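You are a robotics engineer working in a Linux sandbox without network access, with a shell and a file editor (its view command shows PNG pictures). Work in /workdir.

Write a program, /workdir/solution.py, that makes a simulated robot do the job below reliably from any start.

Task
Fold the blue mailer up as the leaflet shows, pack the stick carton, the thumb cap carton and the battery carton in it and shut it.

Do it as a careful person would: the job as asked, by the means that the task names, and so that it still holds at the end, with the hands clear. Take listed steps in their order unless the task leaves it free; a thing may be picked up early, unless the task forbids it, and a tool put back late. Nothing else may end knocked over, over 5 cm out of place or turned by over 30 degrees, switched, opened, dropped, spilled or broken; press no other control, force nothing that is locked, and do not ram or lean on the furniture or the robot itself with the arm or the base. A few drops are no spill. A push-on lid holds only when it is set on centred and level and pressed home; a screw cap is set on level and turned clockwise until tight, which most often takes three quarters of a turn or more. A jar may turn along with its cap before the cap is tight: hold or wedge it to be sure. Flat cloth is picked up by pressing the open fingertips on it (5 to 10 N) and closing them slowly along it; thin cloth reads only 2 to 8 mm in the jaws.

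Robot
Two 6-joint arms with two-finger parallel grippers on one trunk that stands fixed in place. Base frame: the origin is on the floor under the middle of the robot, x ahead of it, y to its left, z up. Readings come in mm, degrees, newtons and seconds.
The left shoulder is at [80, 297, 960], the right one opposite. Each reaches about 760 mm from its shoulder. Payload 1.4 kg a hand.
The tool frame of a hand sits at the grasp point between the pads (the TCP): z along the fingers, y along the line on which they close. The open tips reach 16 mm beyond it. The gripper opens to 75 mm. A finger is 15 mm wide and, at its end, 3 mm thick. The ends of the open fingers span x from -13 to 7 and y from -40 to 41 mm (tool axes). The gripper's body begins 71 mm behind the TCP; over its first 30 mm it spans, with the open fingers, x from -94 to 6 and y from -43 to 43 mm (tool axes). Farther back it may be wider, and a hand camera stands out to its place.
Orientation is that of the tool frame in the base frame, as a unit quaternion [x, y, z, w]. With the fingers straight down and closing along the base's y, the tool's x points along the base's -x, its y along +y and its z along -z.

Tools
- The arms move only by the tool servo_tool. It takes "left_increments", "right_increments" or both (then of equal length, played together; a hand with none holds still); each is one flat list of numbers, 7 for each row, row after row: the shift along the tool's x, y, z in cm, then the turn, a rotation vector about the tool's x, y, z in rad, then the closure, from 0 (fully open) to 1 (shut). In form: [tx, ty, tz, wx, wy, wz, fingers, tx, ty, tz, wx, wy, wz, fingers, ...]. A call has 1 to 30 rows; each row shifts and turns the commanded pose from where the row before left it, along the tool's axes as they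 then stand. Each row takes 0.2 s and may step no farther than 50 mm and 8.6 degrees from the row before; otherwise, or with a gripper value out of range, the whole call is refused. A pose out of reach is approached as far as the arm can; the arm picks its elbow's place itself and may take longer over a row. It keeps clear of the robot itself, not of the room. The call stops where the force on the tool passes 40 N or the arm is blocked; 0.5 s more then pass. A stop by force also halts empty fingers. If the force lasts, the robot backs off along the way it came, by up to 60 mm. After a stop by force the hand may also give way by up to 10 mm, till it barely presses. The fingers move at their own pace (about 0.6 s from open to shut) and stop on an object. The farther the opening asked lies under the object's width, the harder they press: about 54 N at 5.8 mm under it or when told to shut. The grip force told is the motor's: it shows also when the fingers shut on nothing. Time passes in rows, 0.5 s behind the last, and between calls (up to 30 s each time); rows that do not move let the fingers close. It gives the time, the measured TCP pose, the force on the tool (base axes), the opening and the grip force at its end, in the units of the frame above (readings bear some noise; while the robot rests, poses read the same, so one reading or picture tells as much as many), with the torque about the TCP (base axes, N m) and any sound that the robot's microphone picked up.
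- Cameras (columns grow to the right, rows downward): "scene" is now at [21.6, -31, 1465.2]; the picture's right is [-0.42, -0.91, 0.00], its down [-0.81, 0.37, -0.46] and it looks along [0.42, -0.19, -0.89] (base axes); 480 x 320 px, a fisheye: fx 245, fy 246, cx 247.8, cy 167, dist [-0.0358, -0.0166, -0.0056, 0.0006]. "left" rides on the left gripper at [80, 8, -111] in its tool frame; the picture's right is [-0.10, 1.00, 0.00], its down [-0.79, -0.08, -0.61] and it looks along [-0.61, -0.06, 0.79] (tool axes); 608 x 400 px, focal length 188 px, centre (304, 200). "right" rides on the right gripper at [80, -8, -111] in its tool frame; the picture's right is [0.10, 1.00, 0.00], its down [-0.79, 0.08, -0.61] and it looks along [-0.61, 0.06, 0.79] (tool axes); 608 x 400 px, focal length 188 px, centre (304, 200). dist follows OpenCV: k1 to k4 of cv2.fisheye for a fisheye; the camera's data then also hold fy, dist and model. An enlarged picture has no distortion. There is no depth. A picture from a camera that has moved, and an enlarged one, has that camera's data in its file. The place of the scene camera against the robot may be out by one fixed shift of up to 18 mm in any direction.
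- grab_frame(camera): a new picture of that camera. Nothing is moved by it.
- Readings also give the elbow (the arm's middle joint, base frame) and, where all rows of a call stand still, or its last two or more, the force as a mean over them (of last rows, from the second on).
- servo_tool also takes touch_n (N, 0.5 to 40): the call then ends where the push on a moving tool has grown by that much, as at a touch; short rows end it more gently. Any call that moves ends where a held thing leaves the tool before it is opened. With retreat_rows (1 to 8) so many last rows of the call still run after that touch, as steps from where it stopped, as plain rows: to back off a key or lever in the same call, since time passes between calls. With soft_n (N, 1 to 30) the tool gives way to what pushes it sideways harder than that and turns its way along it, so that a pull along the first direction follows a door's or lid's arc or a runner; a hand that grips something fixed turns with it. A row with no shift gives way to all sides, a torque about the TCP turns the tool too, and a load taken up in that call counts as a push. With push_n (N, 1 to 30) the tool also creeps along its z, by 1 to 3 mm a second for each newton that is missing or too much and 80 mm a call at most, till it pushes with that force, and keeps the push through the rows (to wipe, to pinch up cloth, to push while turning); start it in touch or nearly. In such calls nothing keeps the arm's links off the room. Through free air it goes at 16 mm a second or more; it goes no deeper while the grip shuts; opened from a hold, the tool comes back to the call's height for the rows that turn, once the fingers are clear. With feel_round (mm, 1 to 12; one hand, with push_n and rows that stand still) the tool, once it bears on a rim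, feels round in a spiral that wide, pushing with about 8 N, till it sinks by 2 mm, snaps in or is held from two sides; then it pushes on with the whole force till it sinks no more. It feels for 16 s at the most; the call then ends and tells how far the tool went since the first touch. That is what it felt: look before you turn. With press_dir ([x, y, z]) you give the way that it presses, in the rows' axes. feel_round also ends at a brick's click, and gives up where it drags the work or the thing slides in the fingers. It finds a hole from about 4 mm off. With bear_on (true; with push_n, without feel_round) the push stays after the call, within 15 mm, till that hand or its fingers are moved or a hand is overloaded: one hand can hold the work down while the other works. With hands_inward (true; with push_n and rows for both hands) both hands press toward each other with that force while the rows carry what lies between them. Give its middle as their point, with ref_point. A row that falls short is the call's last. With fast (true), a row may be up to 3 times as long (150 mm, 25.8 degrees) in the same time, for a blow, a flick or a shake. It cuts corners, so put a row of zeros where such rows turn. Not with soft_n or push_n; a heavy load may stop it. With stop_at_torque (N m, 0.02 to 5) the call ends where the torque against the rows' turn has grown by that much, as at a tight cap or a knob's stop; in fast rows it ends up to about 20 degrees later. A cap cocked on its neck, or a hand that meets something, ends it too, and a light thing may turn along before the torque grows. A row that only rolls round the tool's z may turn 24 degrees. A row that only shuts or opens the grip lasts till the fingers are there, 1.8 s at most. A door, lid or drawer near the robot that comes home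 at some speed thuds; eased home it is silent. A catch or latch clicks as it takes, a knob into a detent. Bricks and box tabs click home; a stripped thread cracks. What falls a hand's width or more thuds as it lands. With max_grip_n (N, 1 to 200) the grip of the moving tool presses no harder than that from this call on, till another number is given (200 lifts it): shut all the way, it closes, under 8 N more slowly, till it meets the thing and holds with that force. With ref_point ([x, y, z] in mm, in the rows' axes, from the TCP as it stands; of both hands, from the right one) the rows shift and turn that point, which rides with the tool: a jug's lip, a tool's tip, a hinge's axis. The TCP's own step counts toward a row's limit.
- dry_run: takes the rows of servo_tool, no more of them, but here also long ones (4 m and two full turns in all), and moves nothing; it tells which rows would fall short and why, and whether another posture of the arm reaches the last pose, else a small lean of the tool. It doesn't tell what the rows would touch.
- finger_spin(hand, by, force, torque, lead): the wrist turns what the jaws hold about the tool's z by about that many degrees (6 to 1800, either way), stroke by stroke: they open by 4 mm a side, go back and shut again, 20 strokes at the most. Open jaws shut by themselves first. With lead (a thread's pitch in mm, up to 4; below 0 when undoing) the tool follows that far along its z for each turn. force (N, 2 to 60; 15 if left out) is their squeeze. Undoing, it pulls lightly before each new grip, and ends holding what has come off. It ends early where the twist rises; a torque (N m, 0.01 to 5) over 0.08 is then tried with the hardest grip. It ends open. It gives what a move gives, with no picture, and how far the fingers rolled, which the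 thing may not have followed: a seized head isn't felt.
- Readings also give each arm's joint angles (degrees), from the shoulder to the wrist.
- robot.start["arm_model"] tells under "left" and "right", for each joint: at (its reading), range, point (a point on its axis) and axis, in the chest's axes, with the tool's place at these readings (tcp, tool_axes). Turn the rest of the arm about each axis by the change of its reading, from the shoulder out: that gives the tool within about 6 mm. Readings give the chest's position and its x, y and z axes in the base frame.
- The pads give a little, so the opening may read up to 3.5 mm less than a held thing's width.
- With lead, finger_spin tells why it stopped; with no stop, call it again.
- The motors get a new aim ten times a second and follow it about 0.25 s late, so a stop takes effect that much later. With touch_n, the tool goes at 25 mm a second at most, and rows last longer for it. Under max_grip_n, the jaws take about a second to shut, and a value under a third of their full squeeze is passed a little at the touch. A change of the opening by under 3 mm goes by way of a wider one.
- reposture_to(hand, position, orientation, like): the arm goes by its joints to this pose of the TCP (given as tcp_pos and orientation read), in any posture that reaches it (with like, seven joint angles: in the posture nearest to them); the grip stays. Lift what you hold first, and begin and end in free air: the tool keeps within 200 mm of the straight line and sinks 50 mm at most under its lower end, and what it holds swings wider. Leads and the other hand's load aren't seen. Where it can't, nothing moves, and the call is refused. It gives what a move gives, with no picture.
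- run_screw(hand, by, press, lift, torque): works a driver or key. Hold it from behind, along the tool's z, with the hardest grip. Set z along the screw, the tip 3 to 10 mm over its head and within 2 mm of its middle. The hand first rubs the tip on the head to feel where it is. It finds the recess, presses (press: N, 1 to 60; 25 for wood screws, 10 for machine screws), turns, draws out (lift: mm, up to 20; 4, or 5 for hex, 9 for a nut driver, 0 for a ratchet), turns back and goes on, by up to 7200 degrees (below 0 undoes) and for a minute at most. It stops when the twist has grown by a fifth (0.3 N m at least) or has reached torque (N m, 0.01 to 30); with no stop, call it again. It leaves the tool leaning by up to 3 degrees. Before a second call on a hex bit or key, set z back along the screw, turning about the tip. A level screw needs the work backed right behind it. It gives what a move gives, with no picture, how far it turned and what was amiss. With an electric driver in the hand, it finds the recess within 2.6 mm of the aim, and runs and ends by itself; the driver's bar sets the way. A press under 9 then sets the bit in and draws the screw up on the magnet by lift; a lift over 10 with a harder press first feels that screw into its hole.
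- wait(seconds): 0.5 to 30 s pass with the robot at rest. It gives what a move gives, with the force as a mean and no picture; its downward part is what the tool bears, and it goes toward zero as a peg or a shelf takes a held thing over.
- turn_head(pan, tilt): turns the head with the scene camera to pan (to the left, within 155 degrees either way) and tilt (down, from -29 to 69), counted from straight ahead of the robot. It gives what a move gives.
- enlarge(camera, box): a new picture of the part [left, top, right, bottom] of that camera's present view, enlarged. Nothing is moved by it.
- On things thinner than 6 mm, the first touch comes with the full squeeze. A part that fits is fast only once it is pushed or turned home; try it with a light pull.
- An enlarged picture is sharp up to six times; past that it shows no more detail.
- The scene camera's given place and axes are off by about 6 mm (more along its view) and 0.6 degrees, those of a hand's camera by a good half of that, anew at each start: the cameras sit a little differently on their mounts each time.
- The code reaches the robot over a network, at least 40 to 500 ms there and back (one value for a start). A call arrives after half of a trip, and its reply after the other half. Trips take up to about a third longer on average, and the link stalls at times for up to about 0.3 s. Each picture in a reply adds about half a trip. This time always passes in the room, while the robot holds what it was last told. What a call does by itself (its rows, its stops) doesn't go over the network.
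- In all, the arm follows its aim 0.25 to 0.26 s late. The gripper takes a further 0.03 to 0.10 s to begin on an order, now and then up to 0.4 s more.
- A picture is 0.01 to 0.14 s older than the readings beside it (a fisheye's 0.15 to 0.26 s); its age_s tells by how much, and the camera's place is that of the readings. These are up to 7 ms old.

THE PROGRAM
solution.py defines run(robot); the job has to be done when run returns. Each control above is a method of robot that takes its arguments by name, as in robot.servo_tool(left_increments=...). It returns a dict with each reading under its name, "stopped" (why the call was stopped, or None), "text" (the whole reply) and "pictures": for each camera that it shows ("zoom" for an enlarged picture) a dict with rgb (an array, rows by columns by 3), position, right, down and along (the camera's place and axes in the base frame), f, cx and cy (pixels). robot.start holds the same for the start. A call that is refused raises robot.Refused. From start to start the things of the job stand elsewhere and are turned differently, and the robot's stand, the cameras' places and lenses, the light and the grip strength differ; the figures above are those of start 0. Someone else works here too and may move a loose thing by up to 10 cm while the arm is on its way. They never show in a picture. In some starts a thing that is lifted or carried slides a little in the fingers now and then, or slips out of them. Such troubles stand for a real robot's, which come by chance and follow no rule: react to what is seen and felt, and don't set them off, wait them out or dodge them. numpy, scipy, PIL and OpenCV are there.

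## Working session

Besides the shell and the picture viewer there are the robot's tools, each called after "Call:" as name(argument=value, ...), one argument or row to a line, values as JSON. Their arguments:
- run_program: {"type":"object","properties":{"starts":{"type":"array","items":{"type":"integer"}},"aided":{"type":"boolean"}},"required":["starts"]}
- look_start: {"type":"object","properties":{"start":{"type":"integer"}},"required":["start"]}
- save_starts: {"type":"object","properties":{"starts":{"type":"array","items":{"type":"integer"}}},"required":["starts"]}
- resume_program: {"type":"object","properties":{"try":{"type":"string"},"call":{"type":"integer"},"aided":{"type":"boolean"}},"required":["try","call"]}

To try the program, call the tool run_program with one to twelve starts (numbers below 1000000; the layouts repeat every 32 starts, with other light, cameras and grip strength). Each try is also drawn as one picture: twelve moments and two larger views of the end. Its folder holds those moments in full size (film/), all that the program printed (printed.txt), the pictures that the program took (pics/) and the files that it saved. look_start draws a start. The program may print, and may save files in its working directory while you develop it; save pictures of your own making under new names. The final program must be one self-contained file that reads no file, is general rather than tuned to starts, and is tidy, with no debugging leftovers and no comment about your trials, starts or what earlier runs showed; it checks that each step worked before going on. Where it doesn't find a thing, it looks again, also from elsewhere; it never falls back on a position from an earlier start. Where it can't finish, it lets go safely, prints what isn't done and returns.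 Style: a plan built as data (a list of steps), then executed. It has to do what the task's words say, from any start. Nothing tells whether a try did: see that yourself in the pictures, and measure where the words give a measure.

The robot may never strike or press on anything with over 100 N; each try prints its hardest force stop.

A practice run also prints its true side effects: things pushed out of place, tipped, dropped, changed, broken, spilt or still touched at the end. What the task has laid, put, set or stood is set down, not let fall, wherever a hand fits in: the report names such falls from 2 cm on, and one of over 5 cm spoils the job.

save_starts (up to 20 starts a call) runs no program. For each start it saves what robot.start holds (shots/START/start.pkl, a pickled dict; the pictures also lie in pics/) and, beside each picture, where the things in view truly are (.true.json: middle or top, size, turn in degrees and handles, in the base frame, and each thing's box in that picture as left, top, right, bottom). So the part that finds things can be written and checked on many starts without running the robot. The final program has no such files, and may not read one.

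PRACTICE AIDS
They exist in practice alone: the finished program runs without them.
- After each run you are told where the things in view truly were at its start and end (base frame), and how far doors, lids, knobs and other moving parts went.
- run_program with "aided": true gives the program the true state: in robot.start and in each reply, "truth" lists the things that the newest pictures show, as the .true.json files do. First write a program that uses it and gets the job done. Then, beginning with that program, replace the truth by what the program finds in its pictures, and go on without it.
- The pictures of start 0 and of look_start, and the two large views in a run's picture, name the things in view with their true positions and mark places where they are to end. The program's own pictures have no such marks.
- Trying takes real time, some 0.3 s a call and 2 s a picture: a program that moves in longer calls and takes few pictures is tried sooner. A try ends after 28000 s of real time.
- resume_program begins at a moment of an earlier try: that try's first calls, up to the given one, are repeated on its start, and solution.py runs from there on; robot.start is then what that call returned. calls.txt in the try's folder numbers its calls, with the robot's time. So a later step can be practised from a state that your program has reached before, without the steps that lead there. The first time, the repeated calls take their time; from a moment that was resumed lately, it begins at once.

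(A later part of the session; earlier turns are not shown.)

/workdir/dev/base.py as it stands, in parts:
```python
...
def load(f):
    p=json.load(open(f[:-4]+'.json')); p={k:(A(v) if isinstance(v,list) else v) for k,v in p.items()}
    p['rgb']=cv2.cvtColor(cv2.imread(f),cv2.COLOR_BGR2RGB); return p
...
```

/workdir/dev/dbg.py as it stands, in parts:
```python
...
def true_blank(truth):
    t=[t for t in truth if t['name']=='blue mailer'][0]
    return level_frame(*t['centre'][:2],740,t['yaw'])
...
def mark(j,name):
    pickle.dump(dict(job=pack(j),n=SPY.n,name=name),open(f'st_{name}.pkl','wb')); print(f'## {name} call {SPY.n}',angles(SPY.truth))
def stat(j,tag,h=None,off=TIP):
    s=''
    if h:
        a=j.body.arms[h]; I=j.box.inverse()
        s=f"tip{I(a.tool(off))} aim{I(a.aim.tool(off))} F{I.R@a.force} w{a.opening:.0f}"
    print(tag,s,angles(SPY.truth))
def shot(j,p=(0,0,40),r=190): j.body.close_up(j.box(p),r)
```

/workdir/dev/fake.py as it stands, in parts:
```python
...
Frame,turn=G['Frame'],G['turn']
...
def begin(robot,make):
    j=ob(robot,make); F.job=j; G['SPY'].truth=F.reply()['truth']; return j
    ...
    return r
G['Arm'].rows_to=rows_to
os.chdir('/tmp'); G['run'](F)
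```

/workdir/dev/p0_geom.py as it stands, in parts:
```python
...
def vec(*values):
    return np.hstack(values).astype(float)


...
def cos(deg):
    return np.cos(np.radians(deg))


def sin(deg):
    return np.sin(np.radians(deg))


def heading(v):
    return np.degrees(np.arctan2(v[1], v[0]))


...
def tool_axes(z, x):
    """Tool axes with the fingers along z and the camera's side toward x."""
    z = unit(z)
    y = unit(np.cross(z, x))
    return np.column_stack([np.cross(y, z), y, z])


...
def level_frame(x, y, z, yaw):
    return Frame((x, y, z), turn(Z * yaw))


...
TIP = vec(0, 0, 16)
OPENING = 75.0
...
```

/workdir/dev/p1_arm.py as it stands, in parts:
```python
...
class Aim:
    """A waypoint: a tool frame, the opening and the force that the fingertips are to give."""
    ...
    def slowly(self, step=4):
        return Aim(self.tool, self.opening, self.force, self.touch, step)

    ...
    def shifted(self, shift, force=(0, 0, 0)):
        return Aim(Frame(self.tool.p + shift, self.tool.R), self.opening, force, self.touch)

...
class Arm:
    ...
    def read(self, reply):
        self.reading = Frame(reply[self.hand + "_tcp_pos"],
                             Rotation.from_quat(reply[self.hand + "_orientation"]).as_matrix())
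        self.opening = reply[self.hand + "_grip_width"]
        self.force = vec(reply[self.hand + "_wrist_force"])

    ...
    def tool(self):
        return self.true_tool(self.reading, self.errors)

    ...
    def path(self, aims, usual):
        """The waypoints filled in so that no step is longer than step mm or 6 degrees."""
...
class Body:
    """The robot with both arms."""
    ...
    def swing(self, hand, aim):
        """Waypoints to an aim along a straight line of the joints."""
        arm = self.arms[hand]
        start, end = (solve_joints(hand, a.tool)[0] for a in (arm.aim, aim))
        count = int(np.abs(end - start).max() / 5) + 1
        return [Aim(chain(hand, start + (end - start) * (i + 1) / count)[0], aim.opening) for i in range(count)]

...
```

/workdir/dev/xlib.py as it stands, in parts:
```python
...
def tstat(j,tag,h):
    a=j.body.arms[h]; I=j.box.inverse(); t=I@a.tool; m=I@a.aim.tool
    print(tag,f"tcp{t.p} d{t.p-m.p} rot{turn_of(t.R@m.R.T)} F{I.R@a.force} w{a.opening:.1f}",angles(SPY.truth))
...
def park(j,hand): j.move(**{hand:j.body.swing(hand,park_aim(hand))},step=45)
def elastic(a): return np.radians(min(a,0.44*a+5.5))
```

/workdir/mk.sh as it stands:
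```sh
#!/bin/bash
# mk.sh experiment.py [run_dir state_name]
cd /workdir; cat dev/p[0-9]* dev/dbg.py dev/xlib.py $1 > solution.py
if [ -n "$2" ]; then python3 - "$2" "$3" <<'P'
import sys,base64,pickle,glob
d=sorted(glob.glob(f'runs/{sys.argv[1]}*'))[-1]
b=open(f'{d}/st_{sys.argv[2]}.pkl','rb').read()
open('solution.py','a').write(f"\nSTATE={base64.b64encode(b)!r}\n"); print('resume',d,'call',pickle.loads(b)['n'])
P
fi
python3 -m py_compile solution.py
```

View /workdir/start0/pics/000_scene.png

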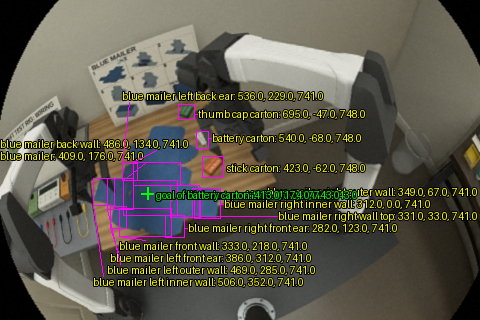

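```bash
cd /workdir; ls runs | tail -8; ls runs/038_start11 runs/038_start11/film | head -60; cat runs/038_start11/printed.txt; cat shots/11/pics/*scene.true.json | head -c 5000; cat zs.sh last.sh mont.py
```

```text
031_start11
032_start11
033_start11
034_start11
035_start11
036_start11
037_start11
038_start11
runs/038_start11:
calls.txt
film
film.png
pics
printed.txt
solution.py
st_ear.pkl

runs/038_start11/film:
00_129s.png
01_129s.png
02_140s.png
03_140s.png
04_140s.png
05_149s.png
06_149s.png
07_157s.png
08_157s.png
09_157s.png
10_165s.png
11_165s.png
   choose (6.0, 1, -20) 8.3
down tcp[92.5 83.8 17.1] d[ 2.5 -2.4 -0.9] rot[ 0.5 -3.   1.7] F[-1.6 -2.6 17.7] w74.5 M(407,57,742) -82 t0 FW=31
near tcp[91.7 84.8 17.3] d[ 3.   1.7 -0.9] rot[ 1.9 -2.8  1.7] F[-0.8  1.8 14.8] w68.0 M(407,57,742) -82 t0 FW=31
shut tcp[92.6 85.8 16.8] d[ 3.7  2.3 -1.4] rot[ 2.1 -3.1  1.7] F[-0.6  1.1 15.7] w65.7 M(406,57,742) -83 t0 FW=31
12 tcp[92.  76.2 23.3] d[ 3.7 -0.4 -3.1] rot[ 0.3 -1.4 -0.5] F[-0.7  2.2 17.4] w63.8 M(408,58,742) -83 t0 FW=31
   choose (6.0, 1, -20) 8.5
down tcp[92.8 84.3 15.2] d[ 2.8 -1.8 -2.8] rot[ 0.4 -2.7  1. ] F[-1.9 -2.9 17.1] w74.5 M(406,57,741) -84 t0 FW=31
near tcp[90.3 83.4 16.3] d[ 1.5  0.3 -1.9] rot[ 1.1 -1.9  1. ] F[-0.1  4.6 14.3] w70.3 M(407,57,742) -84 t0 FW=31
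shut tcp[92.  84.6 15.7] d[ 3.1  1.1 -2.4] rot[ 1.3 -1.9  0.9] F[ 0.6 -0.9 13.7] w66.9 M(406,57,742) -84 t0 FW=31 RBE=2
12 tcp[92.2 77.4 23.7] d[ 3.7  0.3 -2.9] rot[ 0.  -0.9  0.2] F[ 0.5  2.6 16.8] w66.5 M(408,59,742) -85 t0 BW=10 FW=31 RBE=13
STOPPED stopped in row 11 (right hand): the arm was blocked; the commanded pose is now the measured one
stroke tcp[91.  40.5 25.1] d[0. 0. 0.] rot[0. 0. 0.] F[0.  0.1 1.7] w5.3 M(405,53,742) -84 t0 FW=31
## ear call 71 M(406,60,742) -85 t0 FW=31
{"time_s": 0.0, "things": [{"name": "blue mailer", "centre": [407.0, 59.0, 741.0], "size": [176.0, 103.0, 3.0], "yaw": -83.0, "tilt": 0, "foot_top_z": [740.0, 743.0], "box": [159, 262, 214, 312]}, {"name": "stick carton", "centre": [381.0, -243.0, 748.0], "size": [62.0, 36.0, 17.0], "yaw": 163.0, "tilt": 0, "foot_top_z": [740.0, 757.0], "box": [263, 256, 277, 275]}, {"name": "blue mailer inside", "top": [411.0, 59.0, 743.0], "size": [132.0, 76.0], "yaw": -83.0}, {"name": "thumb cap carton", "centre": [583.0, -174.0, 748.0], "size": [52.0, 40.0, 16.0], "yaw": 2.0, "tilt": 0, "foot_top_z": [740.0, 756.0]}, {"name": "battery carton", "centre": [354.0, -139.0, 748.0], "size": [56.0, 36.0, 16.0], "yaw": -106.0, "tilt": 0, "foot_top_z": [740.0, 756.0], "box": [235, 276, 254, 288]}, {"name": "blue mailer front wall", "centre": [321.0, 48.0, 741.0], "moves": "turns", "axis": [-0.13, 0.99, 0.0], "pivot": [356.0, 52.0, 741.0], "now": 0.0, "shut_open": [90.0, 0.0], "box": [162, 284, 224, 331]}, {"name": "blue mailer right front ear", "centre": [336.0, -59.0, 741.0], "handles": [[342.0, -75.0, 741.0]], "moves": "turns", "axis": [-0.99, -0.13, 0.0], "pivot": [331.0, -37.0, 741.0], "now": -0.0, "shut_open": [90.0, 0.0], "box": [212, 285, 233, 307]}, {"name": "blue mailer left front ear", "centre": [308.0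, 155.0, 741.0], "handles": [[310.0, 172.0, 741.0]], "moves": "turns", "axis": [0.99, 0.13, 0.0], "pivot": [309.0, 132.0, 741.0], "now": -0.0, "shut_open": [90.0, 0.0], "box": [152, 310, 174, 329]}, {"name": "blue mailer right inner wall", "centre": [432.0, -140.0, 741.0], "handles": [[436.0, -168.0, 741.0]], "moves": "turns", "axis": [-0.99, -0.13, 0.0], "pivot": [428.0, -106.0, 741.0], "now": -0.0, "shut_open": [90.0, 0.0], "box": [221, 254, 252, 279]}, {"name": "blue mailer right wall top", "centre": [428.0, -103.0, 741.0], "moves": "turns", "axis": [-0.99, -0.13, 0.0], "pivot": [427.0, -99.0, 741.0], "now": -0.0, "shut_open": [90.0, 0.0]}, {"name": "blue mailer right outer wall", "centre": [423.0, -64.0, 741.0], "moves": "turns", "axis": [-0.99, -0.13, 0.0], "pivot": [418.0, -29.0, 741.0], "now": -0.0, "shut_open": [90.0, 0.0], "box": [199, 256, 233, 290]}, {"name": "blue mailer left outer wall", "centre": [391.0, 182.0, 741.0], "moves": "turns", "axis": [0.99, 0.13, 0.0], "pivot": [396.0, 146.0, 741.0], "now": -0.0, "shut_open": [90.0, 0.0], "box": [136, 288, 162, 318]}, {"name": "blue mailer left wall top", "centre": [386.0, 220.0, 741.0], "moves": "turns", "axis": [0.99, 0.13, 0.0], "pivot": [387.0, 217.0, 741.0], "now": -0.0, "shut_open": [90.0, 0.0], "box": [135, 290, 145, 314]}, {"name": "blue mailer back wall", "centre": [493.0, 70.0, 741.0], "moves": "turns", "axis": [0.13, -0.99, 0.0], "pivot": [458.0, 65.0, 741.0], "now": -0.0, "shut_open": [90.0, 0.0], "box": [180, 250, 200, 272]}, {"name": "blue mailer right back ear", "centre": [505.0, -37.0, 741.0], "handles": [[504.0, -54.0, 741.0]], "moves": "turns", "axis": [-0.99, -0.13, 0.0], "pivot": [505.0, -14.0, 741.0], "now": 0.0, "shut_open": [90.0, 0.0], "box": [191, 249, 211, 265]}, {"name": "blue mailer left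 inner wall", "centre": [381.0, 258.0, 741.0], "handles": [[378.0, 285.0, 741.0]], "moves": "turns", "axis": [0.99, 0.13, 0.0], "pivot": [386.0, 224.0, 741.0], "now": -0.0, "shut_open": [90.0, 0.0], "box": [117, 287, 146, 324]}]}#!/bin/bash
cd /workdir; python3 mont.py m.png ${1:-4} ${2:-0.9} $(ls $(./last.sh)/pics/*zoom*.png | tail -${3:-12})
#!/bin/bash
ls -d /workdir/runs/* | tail -${1:-1} | head -1
import sys,cv2,numpy as np
def mont(files,out,cols,scale=1.0):
    ims=[cv2.imread(f) if isinstance(f,str) else f for f in files]
    ims=[cv2.resize(i,None,fx=scale,fy=scale,interpolation=cv2.INTER_AREA if scale<1 else cv2.INTER_CUBIC) for i in ims]
    h=max(i.shape[0] for i in ims);w=max(i.shape[1] for i in ims)
    rows=(len(ims)+cols-1)//cols
    M=np.zeros((rows*h,cols*w,3),np.uint8)
    for k,i in enumerate(ims):
        M[k//cols*h:k//cols*h+i.shape[0],k%cols*w:k%cols*w+i.shape[1]]=i
    cv2.imwrite(out,M)
if __name__=='__main__':
    mont(sys.argv[4:],sys.argv[1],int(sys.argv[2]),float(sys.argv[3]))
```

```bash
cd /workdir; cat > dev/p4_job.py <<'E'
# --------------------------------------------------------------------- job

MIRROR = np.diag([-1.0, 1, 1])


class Job:
    """What is known of the mailer, and the moves that are made on it (in the mailer's own axes)."""

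    def __init__(self, robot):
        self.body = Body(robot)
        self.box = None

    def aim(self, point, R, opening=0, force=(0, 0, 0), touch=TIP, side=1):
        """The waypoint that puts the tool's point touch at a point of the mailer; side -1 mirrors it."""
        if side < 0:
            point, force = MIRROR @ vec(point), MIRROR @ vec(force)
            R, touch = MIRROR @ R * (1, -1, 1), vec(touch) * (1, -1, 1)
        return Aim(self.box @ Frame(point, R) @ Frame(-vec(touch)), opening, self.box.R @ vec(force), touch)

    def move(self, step=30, **ways):
        return self.body.move(step=step, **ways)


def lower_pad(R, opening=OPENING):
    """The tip of the pad that hangs lower, in the tool's axes."""
    return vec(0, -np.sign(R[2, 1]) * opening / 2, 16)


E
cat >> dev/xlib.py <<'E'
def press(j,hand,H,F=22):
    "H(F,dz) -> aim"
    j.move(**{hand:j.body.swing(hand,H(dz=90))+[H(dz=12),H((0,0,-2)).slowly(),H((0,0,-F))]})
E
cat > dev/x12.py <<'E'
def run(robot):
    j=begin(robot,Job); b=j.body
    if j.at_step=='lifted':
        HB=lambda F=(0,0,0),dz=0: j.aim((45,100,3+dz),turn(Y*32)@tool_axes(-Z,X),24,F,(7,0,16))
        press(j,'right',HB); stat(j,'hold','right')
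        R=turn(Y*-28)@tool_axes(-Z,-X); sg=np.sign(R[1,1])
        def P(a,g=50,phi=0,F=(0,0,0),h=0):
            top=vec(-35,51.5-103*cos(phi)-70*cos(a)-1.5-h,1.5+103*sin(phi)+70*sin(a))
            return j.aim(top-Z*18,R,g,F,(0,-sg*max(g,3)/2,12))
        j.move(left=b.swing('left',P(20,h=8).shifted(Z*60))+[P(20,h=8),P(20).slowly()]+[P(a,F=(0,2.5*(a-20)/70,0)) for a in range(25,91,5)]); shot(j,(0,-30,30),130); stat(j,'up','left')
        j.move(left=[P(90,g,F=(0,2,0)) for g in (40,30,20,10,0,0,0)]); tstat(j,'pinch','left')
        def force(phi):
            return vec(0,sin(phi),cos(phi))*0.25*(elastic(phi)+np.radians(np.interp(phi,(0,50,90),(-42,8,15))))/0.103
        j.move(left=[P(90,0,p,force(p)) for p in range(5,86,5)]); shot(j,(0,30,60),190); tstat(j,'lifted','left')
        j.move(left=[P(90,0,p) for p in range(80,-1,-5)]+[P(90,0,0,(0,0,-3))]); shot(j); tstat(j,'down','left')
        j.move(left=[P(90,50)]*2+[P(a) for a in (80,70,60,50,40)]+[P(40,h=8),P(40,h=8).shifted(Z*100)],right=[HB(),HB(),HB(dz=5),HB(dz=5).shifted(j.box.R@vec(80,0,130))]); shot(j); j.box=true_blank(SPY.truth); mark(j,'tilted')
E
./mk.sh dev/x12.py 032 lifted; python3 dev/fake.py -v
```

```text
resume runs/032_start11 call 52
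   [call 1 {'right_increments': 30} ]
   [call 2 {'right_increments': 12} ]
hold tip[39.1 99.9  6.6] aim[ 39.1 100.    6.7] F[0. 0. 0.] w24 M(407,57,740) -82 t0 
   [call 3 {'left_increments': 30} ]
   [call 4 {'left_increments': 7} ]
up tip[-33.1 -28.   49.9] aim[-33.1 -28.   50. ] F[0. 0. 0.] w50 M(407,57,740) -82 t0 
   [call 5 {'left_increments': 7} ]
pinch tcp[-40.6 -51.5  64. ] d[-0.  -0.  -0.1] rot[-0.  0. -0.] F[0. 0. 0.] w0.0 M(407,57,740) -82 t0 
   [call 6 {'left_increments': 17} ]
lifted tcp[-40.6  42.5 166.6] d[ 0.   0.  -0.1] rot[-0.  0. -0.] F[0. 0. 0.] w0.0 M(407,57,740) -82 t0 
   [call 7 {'left_increments': 18} ]
down tcp[-40.6 -51.5  64. ] d[-0.  -0.  -0.1] rot[-0.  0. -0.] F[0. 0. 0.] w0.0 M(407,57,740) -82 t0 
   [call 8 {'left_increments': 13, 'right_increments': 13} ]
## tilted
```

Call:
resume_program(
  try="032_start11",
  call=52,
  aided=true,
)

```text
start 11: the program ran to its end; ended at 158 s after 11 calls; force stops 0; side effects: none; picture: runs/039_start11/film.png
truly, at the start (base frame, mm): blue mailer middle [407.0, 59.0, 741.0], turned -83.0 degrees; stick carton middle [381.0, -243.0, 748.0], turned 163.0 degrees; blue mailer inside top [411.0, 59.0, 743.0], turned -83.0 degrees; thumb cap carton middle [583.0, -174.0, 748.0], turned 2.0 degrees; battery carton middle [354.0, -139.0, 748.0], turned -106.0 degrees; blue mailer front wall middle [321.0, 48.0, 741.0], turned to 0.0 degrees (shut 90.0, open 0.0); blue mailer right front ear middle [336.0, -59.0, 741.0], turned to -0.0 degrees (shut 90.0, open 0.0); blue mailer left front ear middle [308.0, 155.0, 741.0], turned to -0.0 degrees (shut 90.0, open 0.0); blue mailer right inner wall middle [432.0, -140.0, 741.0], turned to -0.0 degrees (shut 90.0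, open 0.0); blue mailer right wall top middle [428.0, -103.0, 741.0], turned to -0.0 degrees (shut 90.0, open 0.0); blue mailer right outer wall middle [423.0, -64.0, 741.0], turned to -0.0 degrees (shut 90.0, open 0.0); blue mailer left outer wall middle [391.0, 182.0, 741.0], turned to -0.0 degrees (shut 90.0, open 0.0); blue mailer left wall top middle [386.0, 220.0, 741.0], turned to -0.0 degrees (shut 90.0, open 0.0); blue mailer back wall middle [493.0, 70.0, 741.0], turned to -0.0 degrees (shut 90.0, open 0.0); blue mailer right back ear middle [505.0, -37.0, 741.0], turned to 0.0 degrees (shut 90.0, open 0.0); blue mailer left inner wall middle [381.0, 258.0, 741.0], turned to -0.0 degrees (shut 90.0, open 0.0)
truly, at the end (base frame, mm): blue mailer middle [428.0, 59.0, 742.0], turned -83.0 degrees; stick carton middle [381.0, -243.0, 748.0], turned 163.0 degrees; blue mailer inside top [432.0, 60.0, 743.0], turned -83.0 degrees; thumb cap carton middle [583.0, -174.0, 748.0], turned 2.0 degrees; battery carton middle [354.0, -139.0, 748.0], turned -106.0 degrees; blue mailer front wall middle [347.0, 49.0, 759.0], turned to 30.0 degrees (shut 90.0, open 0.0); blue mailer left front ear middle [335.0, 156.0, 759.0], turned to 0.0 degrees (shut 90.0, open 0.0); blue mailer right back ear middle [526.0, -37.0, 742.0], turned to 0.0 degrees (shut 90.0, open 0.0); blue mailer right outer wall middle [443.0, -64.0, 742.0], turned to 0.0 degrees (shut 90.0, open 0.0); blue mailer right lid wing middle [611.0, -22.0, 742.0], turned to 0.0 degrees (shut 90.0, open 0.0); blue mailer right wall top middle [448.0, -102.0, 742.0], turned to -0.0 degrees (shut 90.0, open 0.0); blue mailer right inner wall middle [453.0, -140.0, 742.0], turned to -0.0 degrees (shut 90.0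, open 0.0); blue mailer back wall middle [515.0, 70.0, 742.0], turned to -0.0 degrees (shut 90.0, open 0.0); blue mailer right front ear middle [361.0, -57.0, 759.0], turned to 0.0 degrees (shut 90.0, open 0.0); blue mailer left outer wall middle [413.0, 183.0, 742.0], turned to 0.0 degrees (shut 90.0, open 0.0); blue mailer lid middle [599.0, 81.0, 742.0], turned to 0.1 degrees (shut 90.0, open 0.0)
truly, parts that move: blue mailer front wall turns from 90 (shut) to 0 (open) degrees: 0 at the start, 0 to 31.4 on the way, 30 at the end; blue mailer right front ear turns from 90 (shut) to 0 (open) degrees: -0 at the start, -0 to -0 on the way, 0 at the end; blue mailer left front ear turns from 90 (shut) to 0 (open) degrees: -0 at the start, -0 to -0 on the way, 0 at the end; blue mailer right inner wall turns from 90 (shut) to 0 (open) degrees: -0 at the start, -0 to -0 on the way, -0 at the end; blue mailer right wall top turns from 90 (shut) to 0 (open) degrees: -0 at the start, -0 to -0 on the way, -0 at the end; blue mailer right outer wall turns from 90 (shut) to 0 (open) degrees: -0 at the start, -0 to 0.1 on the way, 0 at the end; blue mailer left outer wall turns from 90 (shut) to 0 (open) degrees: -0 at the start, -0 to -0 on the way, 0 at the end; blue mailer left wall top turns from 90 (shut) to 0 (open) degrees: -0 at the start, -0 to -0 on the way, 0 at the end
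STOPPED ['right hand out of reach, approached as far as the arm can: row 20 (row 20: the arm would meet the other arm; short by 17.0 mm and 3.0 degrees)']
hold tip[257.9  63.7 170.1] aim[257.9  63.7 170.1] F[ 0.2 -2.6 -0.6] w24 M(407,57,742) -82 t0 FW=31
up tip[-32.4 -10.3  62.1] aim[-33.1 -28.   50. ] F[-0.6 -1.7  0.5] w50 M(428,59,742) -83 t0 FW=30
pinch tcp[-39.7 -36.8  74.8] d[ 0.9 14.7 10.7] rot[ 3.3 -0.7  0.5] F[ 0.9  1.6 -0.1] w0.0 M(428,59,742) -83 t0 FW=30
lifted tcp[-41.8  58.1 179.5] d[-1.1 15.6 12.8] rot[ 3.7 -0.5  0.5] F[-0.9 -3.1 -1.5] w0.0 M(428,59,742) -83 t0 FW=30
down tcp[-46.6 -53.8  63.5] d[-6.  -2.3 -0.6] rot[-0.2  1.2  0.2] F[0.8 1.3 1.2] w0.0 M(428,59,742) -83 t0 FW=30
## tilted call 63 M(428,59,742) -83 t0 FW=30
```

```bash
cd /workdir; ./zs.sh 4 0.9 4
```

```text
(no output)
```

View /workdir/m.png

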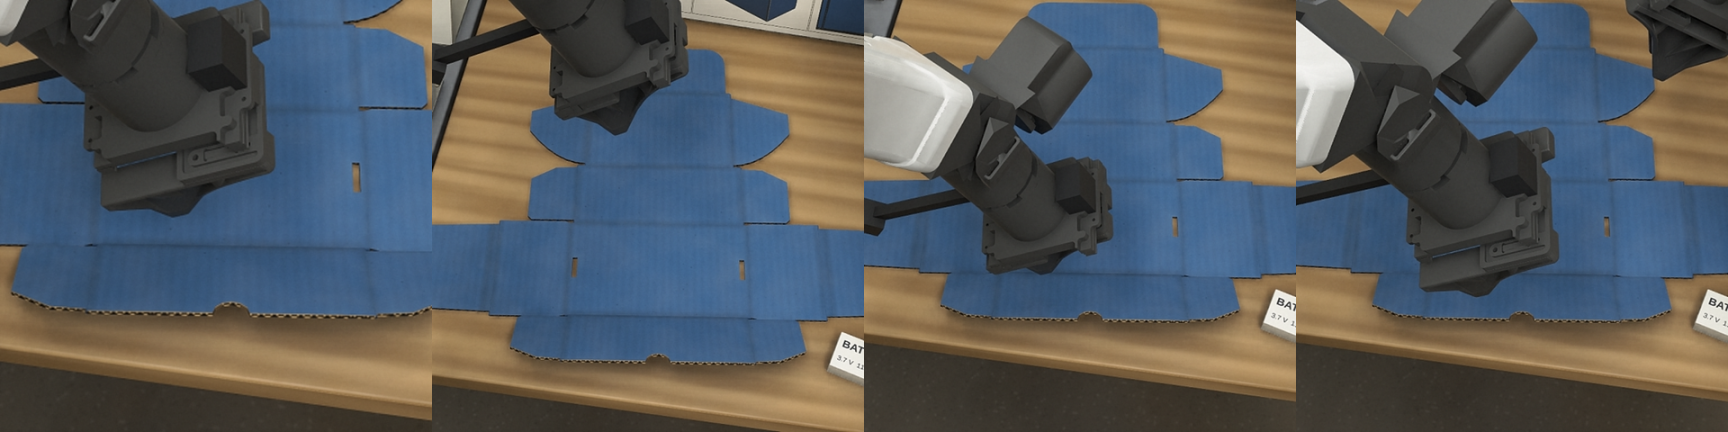

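View /workdir/runs/039_start11/film.png

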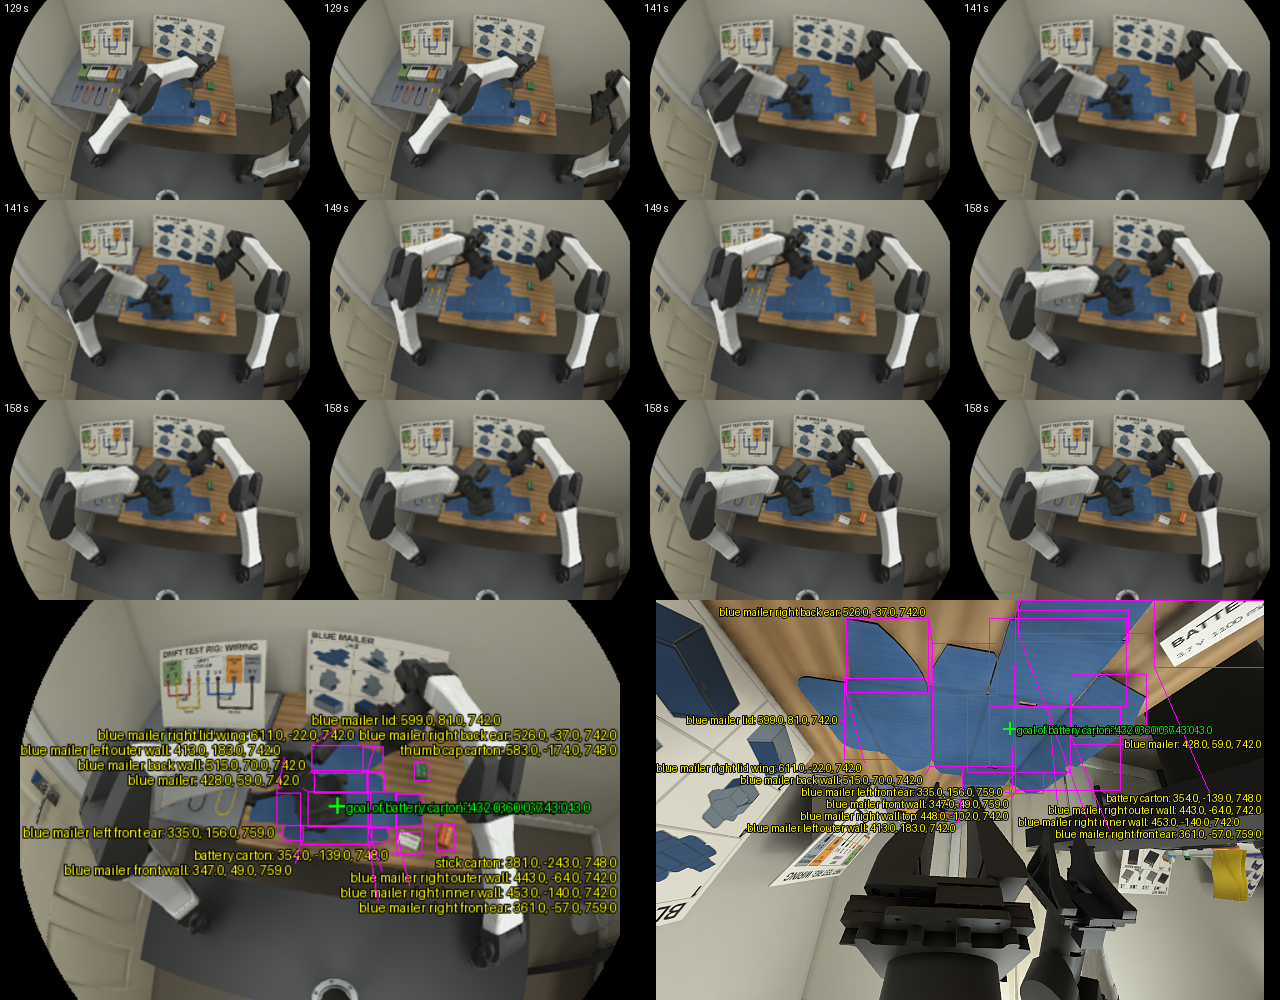

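```bash
cd /workdir; tail -14 runs/039_start11/calls.txt | cut -c1-200; python3 - <<'E'
import pickle,numpy as np
np.set_printoptions(precision=1,suppress=True,linewidth=170)
d=pickle.load(open('runs/032_start11/st_lifted.pkl','rb'))
for h,a in d['job']['body']['arms'].items(): print(h,a['reading']['p'],a['reading']['R'][:,2],a['joints'])
s=pickle.load(open('shots/11/start.pkl','rb')); print(s['text'][:1500]); print(s['arm_model'])
E
```

```text
50 127.5 s servo_tool
51 129.1 s servo_tool
52 129.3 s enlarge
53 134.0 s servo_tool
54 140.7 s servo_tool
55 142.8 s servo_tool
56 142.9 s enlarge
57 145.0 s servo_tool
58 149.1 s servo_tool
59 149.2 s enlarge
60 153.5 s servo_tool
61 153.6 s enlarge
62 157.9 s servo_tool
63 158.1 s enlarge
left [498.3 -46.2 831.3] [ 0.5  0.1 -0.9] [ 41.5  61.   47.2  51.4 112.1  45.7]
right [ 276.1 -408.   971.6] [ 0.  0. -1.] [-24.    2.1 104.3  72.9  88.  -20.1]
time: 0.0
left_tcp_pos: [267.3, 49.4, 1003.3]
left_orientation: [0.003, 1.0, -0.006, -0.001]
left_wrist_force: [0.9, 0.6, -0.6]
left_wrist_torque: [-0.02, 0.03, -0.01]
left_grip_width: 74.9
left_gripper_force: 0.1
left_joint angles: [44.7, 18.4, 0.0, 77.8, 83.4, 89.4, 44.3]
left_elbow: [134.0, 226.8, 1211.1]
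right_tcp_pos: [298.2, -150.4, 1005.9]
right_orientation: [0.0, 1.0, 0.004, 0.001]
right_wrist_force: [0.4, -0.2, -0.1]
right_wrist_torque: [-0.03, -0.01, 0.02]
right_grip_width: 74.9
right_gripper_force: 0.0
right_joint angles: [27.8, 10.3, 0.0, 87.4, 81.9, 89.6, 27.8]
right_elbow: [119.0, -268.9, 1220.2]
chest position: [-0.1, -0.2, 960.0]
chest axes: [[1.0, -0.0004, 0.0], [0.0004, 1.0, 0.0], [0.0, 0.0, 1.0]]
head pan, tilt: [-22.2, 40.1]
{'left': {'at': [44.69, 18.4, 0.0, 77.8, 83.41, 89.43, 44.32], 'range': [[-148.0, 173.0], [-88.0, 118.0], [0.0, 0.0], [2.0, 175.0], [-88.0, 88.0], [2.0, 178.0], [-118.0, 118.0]], 'point': [[60.0, 300.0, -40.9], [74.2, 285.9, 0.0], [74.2, 285.9, 0.0], [133.5, 227.3, 250.5], [311.2, 51.5, 283.7], [339.7, 23.4, 210.0], [311.5, 50.7, 174.4]], 'axis': [[0.0, 0.0, -1.0], [0.7032, 0.711, 0.0], [0.0, 0.0, 0.0], [0.7032, 0.711, 0.0], [0.7032, 0.711, 0.0], [0.711, -0.7032, 0.0068], [0.0022, 0.0119, 0.9999]], 'slides': [False, False, False, False, False, False, False], 'tcp': [267.3, 49.4, 43.5], 'tool_axes': [[-1.0, 0.0065, 0.0021], [0.0065, 0.9999, -0.0119], [-0.0022, -0.0119, -0.9999]]}, 'right': {'at': [27.75, 10.3, 0.0, 87.44, 81.93, 89.61, 27.76], 'range': [[-148.0, 173.0], [-88.0, 118.0], [0.0, 0.0], [2.0, 175.0], [-88.0, 88.0], [2.0, 178.0], [-118.0, 118.0]], 'point': [[60.0, -300.0, -40.9], [77.7, -290.7, 0.0], [77.7, -290.7, 0.0], [119.5, -268.7, 259.7], [341.5, -151.9, 286.2], [376.8, -133.3, 212.4], [341.9, -151.4, 176.9]], 'axis': [[0.0, 0.0, 1.0], [-0.4656, 0.885, 0.0], [0.0, 0.0, 0.0], [-0.4656, 0.885, 0.0], [-0.4656, 0.885, 0.0], [-0.885, -0.4656, -0.0057], [0.0019, 0.0086, -1.0]], 'slides': [False, False, False, False, False, False, False], 'tcp': [298.2, -150.3, 45.8], 'tool_axes': [[-1.0, 0.0002, -0.0019], [0.0002, 1.0, 0.0086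], [0.0019, 0.0086, -1.0]]}}
```

```bash
cd /workdir; python3 - <<'E'
s=open('dev/fake.py').read()
s=s.replace("G['Arm'].rows_to=rows_to","""G['Arm'].rows_to=rows_to
def balls(a):
    t,P,A=G['chain'](a.hand,a.joints); w=a.aim.opening/2
    L=[((0,s*w,z),r) for s in(1,-1) for z,r in((12,5),(-10,10))]+[((x,s*(w+12),z),r) for s in(1,-1) for x,z,r in((-5,-35,14),(-35,-35,14),(-8,-58,16),(-45,-58,16),(-80,-60,14))]
    L+=[((x,y,-88),20) for x in(-12,-45,-76) for y in(-25,25)]+[((-44,0,z),34) for z in(-120,-150,-180)]+[((88,0,-124),24),((45,0,-135),10)]
    C=[t(p) for p,r in L]+[P[4],P[3],(P[3]+P[4])/2]+[P[2]+(P[3]-P[2])*k for k in(0,.2,.4,.6,.8)]; R=[r for p,r in L]+[45,45,40]+[45]*5
    return np.array(C),np.array(R)
omove=G['Body'].move
def move(b,step=30,grip=None,**ways):
    import copy
    paths={h:b.arms[h].path(w,step) for h,w in ways.items()}; worst=(1e9,)
    for i in range(max(map(len,paths.values()))):
        S=[]
        for h,a in b.arms.items():
            c=copy.copy(a)
            if h in paths: c.aim=paths[h][min(i,len(paths[h])-1)]; c.joints=G['solve_joints'](h,c.aim.tool)[0]
            S.append(balls(c))
        D=np.linalg.norm(S[0][0][:,None]-S[1][0],axis=2)-S[0][1][:,None]-S[1][1]
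        worst=min(worst,(D.min(),i,np.unravel_index(D.argmin(),D.shape)))
    if worst[0]<25: print(f'   !! arms {worst[0]:.0f} mm at row {worst[1]} balls',[int(v) for v in worst[2]])
    return omove(b,step,grip,**ways)
G['Body'].move=move""")
open('dev/fake.py','w').write(s)
E
./mk.sh dev/x12.py 032 lifted; python3 dev/fake.py | grep '!!'; sed -i "s/^        HB=lambda/        park(j,'left'); HB=lambda/" dev/x12.py;  ./mk.sh dev/x12.py 032 lifted; python3 dev/fake.py | grep '!!'
```

```text
resume runs/032_start11 call 52
   !! arms -75 mm at row 37 balls [25, 32]
   !! arms -62 mm at row 0 balls [25, 32]
resume runs/032_start11 call 52
```

Call:
resume_program(
  try="032_start11",
  call=52,
  aided=true,
)

```text
start 11: the program ran to its end; ended at 168 s after 13 calls; force stops 0; side effects: none; picture: runs/040_start11/film.png
truly, at the start (base frame, mm): blue mailer middle [407.0, 59.0, 741.0], turned -83.0 degrees; stick carton middle [381.0, -243.0, 748.0], turned 163.0 degrees; blue mailer inside top [411.0, 59.0, 743.0], turned -83.0 degrees; thumb cap carton middle [583.0, -174.0, 748.0], turned 2.0 degrees; battery carton middle [354.0, -139.0, 748.0], turned -106.0 degrees; blue mailer front wall middle [321.0, 48.0, 741.0], turned to 0.0 degrees (shut 90.0, open 0.0); blue mailer right front ear middle [336.0, -59.0, 741.0], turned to -0.0 degrees (shut 90.0, open 0.0); blue mailer left front ear middle [308.0, 155.0, 741.0], turned to -0.0 degrees (shut 90.0, open 0.0); blue mailer right inner wall middle [432.0, -140.0, 741.0], turned to -0.0 degrees (shut 90.0, open 0.0); blue mailer right wall top middle [428.0, -103.0, 741.0], turned to -0.0 degrees (shut 90.0, open 0.0); blue mailer right outer wall middle [423.0, -64.0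, 741.0], turned to -0.0 degrees (shut 90.0, open 0.0); blue mailer left outer wall middle [391.0, 182.0, 741.0], turned to -0.0 degrees (shut 90.0, open 0.0); blue mailer left wall top middle [386.0, 220.0, 741.0], turned to -0.0 degrees (shut 90.0, open 0.0); blue mailer back wall middle [493.0, 70.0, 741.0], turned to -0.0 degrees (shut 90.0, open 0.0); blue mailer right back ear middle [505.0, -37.0, 741.0], turned to 0.0 degrees (shut 90.0, open 0.0); blue mailer left inner wall middle [381.0, 258.0, 741.0], turned to -0.0 degrees (shut 90.0, open 0.0)
truly, at the end (base frame, mm): blue mailer middle [406.0, 57.0, 749.0], turned -82.0 degrees; stick carton middle [381.0, -243.0, 748.0], turned 163.0 degrees; blue mailer inside top [410.0, 58.0, 750.0], turned -82.0 degrees; thumb cap carton middle [583.0, -174.0, 748.0], turned 2.0 degrees; battery carton middle [354.0, -139.0, 748.0], turned -106.0 degrees; blue mailer front wall middle [335.0, 47.0, 785.0], turned to 45.0 degrees (shut 90.0, open 0.0); blue mailer left front ear middle [321.0, 154.0, 784.0], turned to 0.0 degrees (shut 90.0, open 0.0); blue mailer right back ear middle [505.0, -38.0, 742.0], turned to 0.3 degrees (shut 90.0, open 0.0); blue mailer right lid wing middle [590.0, -21.0, 742.0], turned to 0.5 degrees (shut 90.0, open 0.0); blue mailer right front ear middle [351.0, -59.0, 784.0], turned to 0.0 degrees (shut 90.0, open 0.0); blue mailer right outer wall middle [423.0, -66.0, 750.0], turned to 0.4 degrees (shut 90.0, open 0.0); blue mailer left outer wall middle [389.0, 180.0, 750.0], turned to 0.3 degrees (shut 90.0, open 0.0); blue mailer right wall top middle [429.0, -104.0, 750.0], turned to -0.0 degrees (shut 90.0, open 0.0); blue mailer right inner wall middle [434.0, -142.0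, 750.0], turned to -0.0 degrees (shut 90.0, open 0.0); blue mailer back wall middle [492.0, 69.0, 742.0], turned to 8.5 degrees (shut 90.0, open 0.0); blue mailer left wall top middle [384.0, 218.0, 750.0], turned to -0.0 degrees (shut 90.0, open 0.0)
truly, parts that move: blue mailer front wall turns from 90 (shut) to 0 (open) degrees: 0 at the start, 0 to 90.6 on the way, 45 at the end; blue mailer right front ear turns from 90 (shut) to 0 (open) degrees: -0 at the start, -0 to -0 on the way, 0 at the end; blue mailer left front ear turns from 90 (shut) to 0 (open) degrees: -0 at the start, -0 to -0 on the way, 0 at the end; blue mailer right inner wall turns from 90 (shut) to 0 (open) degrees: -0 at the start, -0 to -0 on the way, -0 at the end; blue mailer right wall top turns from 90 (shut) to 0 (open) degrees: -0 at the start, -0 to -0 on the way, -0 at the end; blue mailer right outer wall turns from 90 (shut) to 0 (open) degrees: -0 at the start, -0 to 1.4 on the way, 0.4 at the end; blue mailer left outer wall turns from 90 (shut) to 0 (open) degrees: -0 at the start, -0 to 0.7 on the way, 0.3 at the end; blue mailer left wall top turns from 90 (shut) to 0 (open) degrees: -0 at the start, -0 to -0 on the way, -0 at the end
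hold tip[41.9 93.  -1.6] aim[ 39.1 100.    6.7] F[ 0.6 -0.4 22.9] w24 M(407,57,742) -82 t0 FW=31
up tip[-33.2 -64.8  52.5] aim[-33.1 -28.   50. ] F[-1.2 -9.6  5.8] w50 M(407,57,741) -82 t0 FW=55
pinch tcp[-38.2 -49.9  69. ] d[2.4 1.6 4.9] rot[ 0.3 -0.7 -0.1] F[ 1.2 -0.1  3.4] w2.7 M(407,56,741) -82 t0 FW=91
lifted tcp[-39.2  27.8 166.5] d[  1.4 -14.7  -0.2] rot[-3.3 -0.2 -0.4] F[-0.5 -6.3  0.3] w2.7 M(443,62,791) -82 t72 BW=72 FW=22 ROW=1
down tcp[-38.1 -52.2  68.5] d[ 2.5 -0.7  4.4] rot[ 0.  -0.4 -0.6] F[-1.7 -0.1 10.2] w2.7 M(407,57,741) -82 t0 FW=90 LOW=1 ROW=1
## tilted call 65 M(406,57,749) -82 t9 BW=8 FW=45
```

```bash
cd /workdir; ./zs.sh 4 0.9 4
```

```text
(no output)
```

View /workdir/m.png

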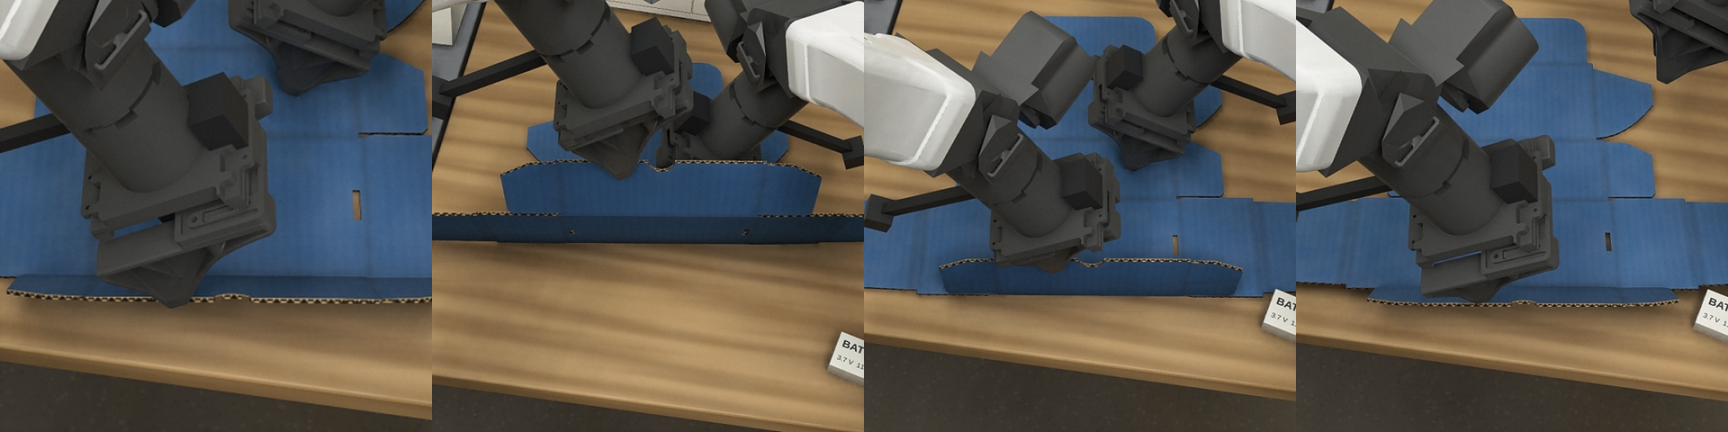

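```bash
cd /workdir
cat > dev/x12.py <<'E'
def hand_of(s): return 'right' if s>0 else 'left'
def HS(j,s): return lambda F=(0,0,0),dz=0: j.aim((148,0,3+dz),turn(Y*38)@tool_axes(-Z,X),60,F,(6,0,15),s)
def unpress(j,hand,H): j.move(**{hand:[H(),H(),H(dz=10),H(dz=130)]})
def trim(j,hand,A,way,tries=3,most=6):
    arm=j.body.arms[hand]; add=0
    for i in range(tries):
        miss=(A.tool(A.touch)-arm.tool(A.touch))@(j.box.R@way)
        print(f'   miss {miss:.1f}')
        if miss<2: break
        add=min(most,add+0.15*miss); j.move(**{hand:[A.shifted(0,A.force+j.box.R@way*add)]})
def tilt_base(j):
    b=j.body
    park(j,'left'); HB=lambda F=(0,0,0),dz=0: j.aim((58,103,3+dz),turn(Y*36)@tool_axes(-Z,X),20,F,(7,0,16))
    press(j,'right',HB); stat(j,'hold','right')
    R0=turn(Y*-28)@tool_axes(-Z,-X); sg=np.sign(R0[1,1])
    def P(a,g=50,phi=0,F=(0,0,0),h=0):
        top=vec(-40,51.5-103*cos(phi)-70*cos(a)-1.5-h,1.5+103*sin(phi)+70*sin(a))
        R=turn(X*-np.interp(a,(30,85),(35,0)))@R0
        return j.aim(top,R,g,F,(0,-sg*max(g,3)/2,np.interp(a,(20,90),(2,-8))))
    j.move(left=b.swing('left',P(20,h=8).shifted(Z*60))+[P(20,h=8),P(20).slowly()]+[P(a,F=vec(0,sin(a),cos(a))*3*max(0,a-30)/60) for a in range(25,91,5)]); stat(j,'up','left')
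    j.move(left=[P(90,g,F=(0,3,0)) for g in (40,30,20,10,0,0,0)]); tstat(j,'pinch','left')
    def force(phi):
        return vec(0,sin(phi),cos(phi))*(0.5+0.28*(elastic(phi)+np.radians(np.interp(phi,(0,50,90),(-42,8,25))))/0.103)
    j.move(left=[P(90,0,p,force(p)) for p in range(5,96,5)]); shot(j,(0,30,60),190); tstat(j,'lifted','left')
    j.move(left=[P(90,0,p,force(p)*(p-50)/45) for p in range(90,49,-5)]); tstat(j,'relaxed','left')
    j.move(right=[HB(),HB(),HB(dz=8),HB(dz=8).shifted(j.box.R@vec(60,0,30)),HB(dz=8).shifted(j.box.R@vec(200,-30,130))]); tstat(j,'free','left'); park(j,'right')
    j.move(left=[P(90,0,p,(0,0,-2*(50-p)/50)) for p in range(45,-1,-5)]+[P(90,0,0,(0,0,-3))]); shot(j); tstat(j,'down','left')
    j.move(left=[P(90,50)]*2+[P(a) for a in (80,70,60,50,40)]+[P(40,h=8),P(40,h=8).shifted(Z*100)]); shot(j)
def back_wall(j):
    b=j.body
    def Q(a,F=0,x=55,h=0):
        u=vec(0,cos(a),sin(a)); n=vec(0,sin(a),-cos(a))
        p=vec(x,51.5,1.5)+54*u+(np.interp(a,(15,60,90,150),(5,7,8.5,5))+h)*n
        R=turn(Y*np.interp(a,(30,90,135),(66,62,30)))@tool_axes(-Z,-Y)
        return j.aim(p,R,0,-F*n-u*min(F,2))
    j.move(right=b.swing('right',Q(24,x=175).shifted(Z*60))+[Q(24,x=175),Q(24).slowly(12)]); shot(j,(70,70,20),120); stat(j,'under','right')
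    last=25
    for top in (60,100,155):
        A=list(range(last,top+1,5)); last=top
        F=[(0.27*min(elastic(a),np.radians(max(0,a-38))))/.054+np.interp(a,(110,155),(0,3)) for a in A]
        j.move(right=[Q(a,f) for a,f in zip(A,F)]); shot(j,(20,30,50),160); stat(j,f'to {top}','right')
    trim(j,'right',Q(155,F[-1]),vec(0,-0.42,-0.9)); stat(j,'trim','right')
    j.move(right=[Q(a,(a-90)/10) for a in range(150,89,-10)]+[Q(85,h=15),Q(85,h=15,x=190),Q(85,h=15,x=190).shifted(Z*110)]); shot(j); stat(j,'free','right')
def front_wall(j):
    b=j.body
    def Q(a,F=0,h=0):
        u=vec(0,-cos(a),sin(a)); n=vec(0,-sin(a),-cos(a)); o=vec(20,-51.5,1.5)
        p=o+55*u+(np.interp(a,(40,90),(9,5))+h)*n
        R=turn(X*np.interp(a,(40,90,130),(45,22,12)))@turn(Y*30)@tool_axes(-Z,X)
        return j.aim(p,R,0,-F*n-u*min(F,1.5))
    j.move(right=b.swing('right',Q(35,h=10).shifted(vec(-25,0,90)))+[Q(35,h=10).shifted(vec(-25,0,0)),Q(35)]); stat(j,'at','right')
    last=40
    for top in (90,155):
        A=list(range(last,top+1,5)); last=top
        F=[(0.27*min(elastic(a),np.radians(max(0,a-45))))/.055+np.interp(a,(110,155),(0,3)) for a in A]
        j.move(right=[Q(a,f) for a,f in zip(A,F)]); shot(j,(0,-30,30),130); stat(j,f'to {top}','right')
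    trim(j,'right',Q(155,F[-1]),vec(0,0.42,-0.9)); stat(j,'trim','right')
    j.move(right=[Q(a,(a-90)/10) for a in range(150,89,-10)]+[Q(85,h=15),Q(85,h=15).shifted(Z*80)]); shot(j); stat(j,'free','right')
def ear(j,s,e,top=155):
    "e=-1 front, +1 back"
    b=j.body; h=hand_of(s)
    def Q(a,F=0,gap=0):
        u=vec(cos(a),-e*sin(a),0); n=vec(sin(a),e*cos(a),0)
        az=np.interp(a,(-30,60,150),(25,0,-35) if e>0 else (-35,-25,0))
        R=turn(Z*az)@turn(Y*48)@tool_axes(-Z,-Y)
        return j.aim(vec(85,51.5*e,18)+34*u+(np.interp(a,(0,90,150),(8,3,7))+gap)*n,R,0,-F*n,TIP,s)
    g=10 if e>0 else 22
    out=j.box.R@vec(60*s,0,55)
    j.move(**{h:b.swing(h,Q(-30,gap=g).shifted(out+Z*50))+[Q(-30,gap=g).shifted(out),Q(-30,gap=g),Q(-30)]}); stat(j,'at',h)
    last=-20
    for t in (80,top):
        A=list(range(last,t+1,5)); last=t
        F=[0.1*elastic(a+25)/.034 for a in A]
        j.move(**{h:[Q(a,f) for a,f in zip(A,F)]}); shot(j,(70*s,0,40),120); stat(j,f'to {t}',h)
    j.move(**{h:[Q(a,(a-90)/20) for a in range(top-5,89,-10)]+[Q(85,gap=15),Q(85,gap=15).shifted(out*1.5)]}); shot(j); stat(j,'free',h)
def run(robot):
    j=begin(robot,Job); b=j.body
    def done(n): j.box=level_frame(*true_blank(SPY.truth).p,heading(true_blank(SPY.truth).R[:,0])); mark(j,n); j.at_step=n
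    if j.at_step=='lifted':
        tilt_base(j); done('tilted')
    if j.at_step=='tilted':
        press(j,'left',HS(j,-1)); stat(j,'hold','left'); back_wall(j); done('bw')
    if j.at_step=='bw':
        front_wall(j); done('fw')
    if j.at_step=='fw':
        ear(j,1,-1); ear(j,1,1); done('ears')
E
./mk.sh dev/x12.py 032 lifted; python3 dev/fake.py | grep -E '!!|##'
```

```text
resume runs/032_start11 call 52
## tilted
   !! right margin 3 chest 264 at [204.7  87.6  95.9]
   !! right margin 3 chest 262 at [188.5  86.7  84.9]
   !! right margin 1 chest 265 at [188.9  92.1  64.9]
   !! right margin 0 chest 265 at [189.3  97.6  45. ]
   !! right margin 0 chest 264 at [189.6 103.   25. ]
   !! right margin 0 chest 267 at [177.6 103.   25. ]
   !! right margin 0 chest 270 at [165.6 103.   25. ]
   !! right margin 1 chest 273 at [153.6 103.   25. ]
   !! right margin 3 chest 271 at [141.6 103.   25. ]
   !! right margin 1 chest 267 at [204.2  79.4 143.2]
   !! right margin -8 chest 271 at [204.2  79.4 170.7]
## bw
   !! right margin 2 chest 267 at [189.3  74.  160.7]
   !! right margin 25 chest -2 at [  24.5 -142.    94.8]
   !! right margin 24 chest -15 at [  24.5 -142.    72.3]
   !! right margin 24 chest -20 at [  24.5 -142.    49.8]
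   !! right margin 24 chest -37 at [  24.5 -142.    27.3]
   !! right margin 26 chest -15 at [  26.3 -126.8   31.4]
   !! right margin 28 chest 1 at [  28.  -111.5   35.5]
## fw
   !! right margin 1 chest 245 at [186.6  32.7 119.4]
   !! right margin -2 chest 246 at [185.   29.6 120. ]
   !! right margin -5 chest 246 at [183.5  25.7 120.6]
   !! right margin -8 chest 246 at [182.1  21.  121.2]
   !! right margin -10 chest 244 at [180.8  15.5 121.9]
   !! right margin -16 chest 249 at [179.3  40.  109.2]
   !! right margin -14 chest 249 at [177.7  64.6  96.4]
   !! right margin -12 chest 249 at [176.2  89.1  83.7]
   !! right margin -8 chest 247 at [156.2  89.1  65.4]
   !! right margin -5 chest 245 at [136.2  89.1  47. ]
   !! right margin -1 chest 242 at [116.2  89.1  28.7]
   !! right margin -2 chest 243 at [121.2  80.5  28.7]
   !! right margin 0 chest 246 at [125.2  75.1  28.7]
   !! right margin 0 chest 247 at [126.9  72.3  28.7]
   !! right margin 0 chest 248 at [128.3  69.2  28.7]
   !! right margin 0 chest 250 at [129.5  66.1  28.7]
   !! right margin 0 chest 251 at [130.4  62.9  28.7]
   !! right margin 1 chest 250 at [131.   59.4  28.7]
## ears
```

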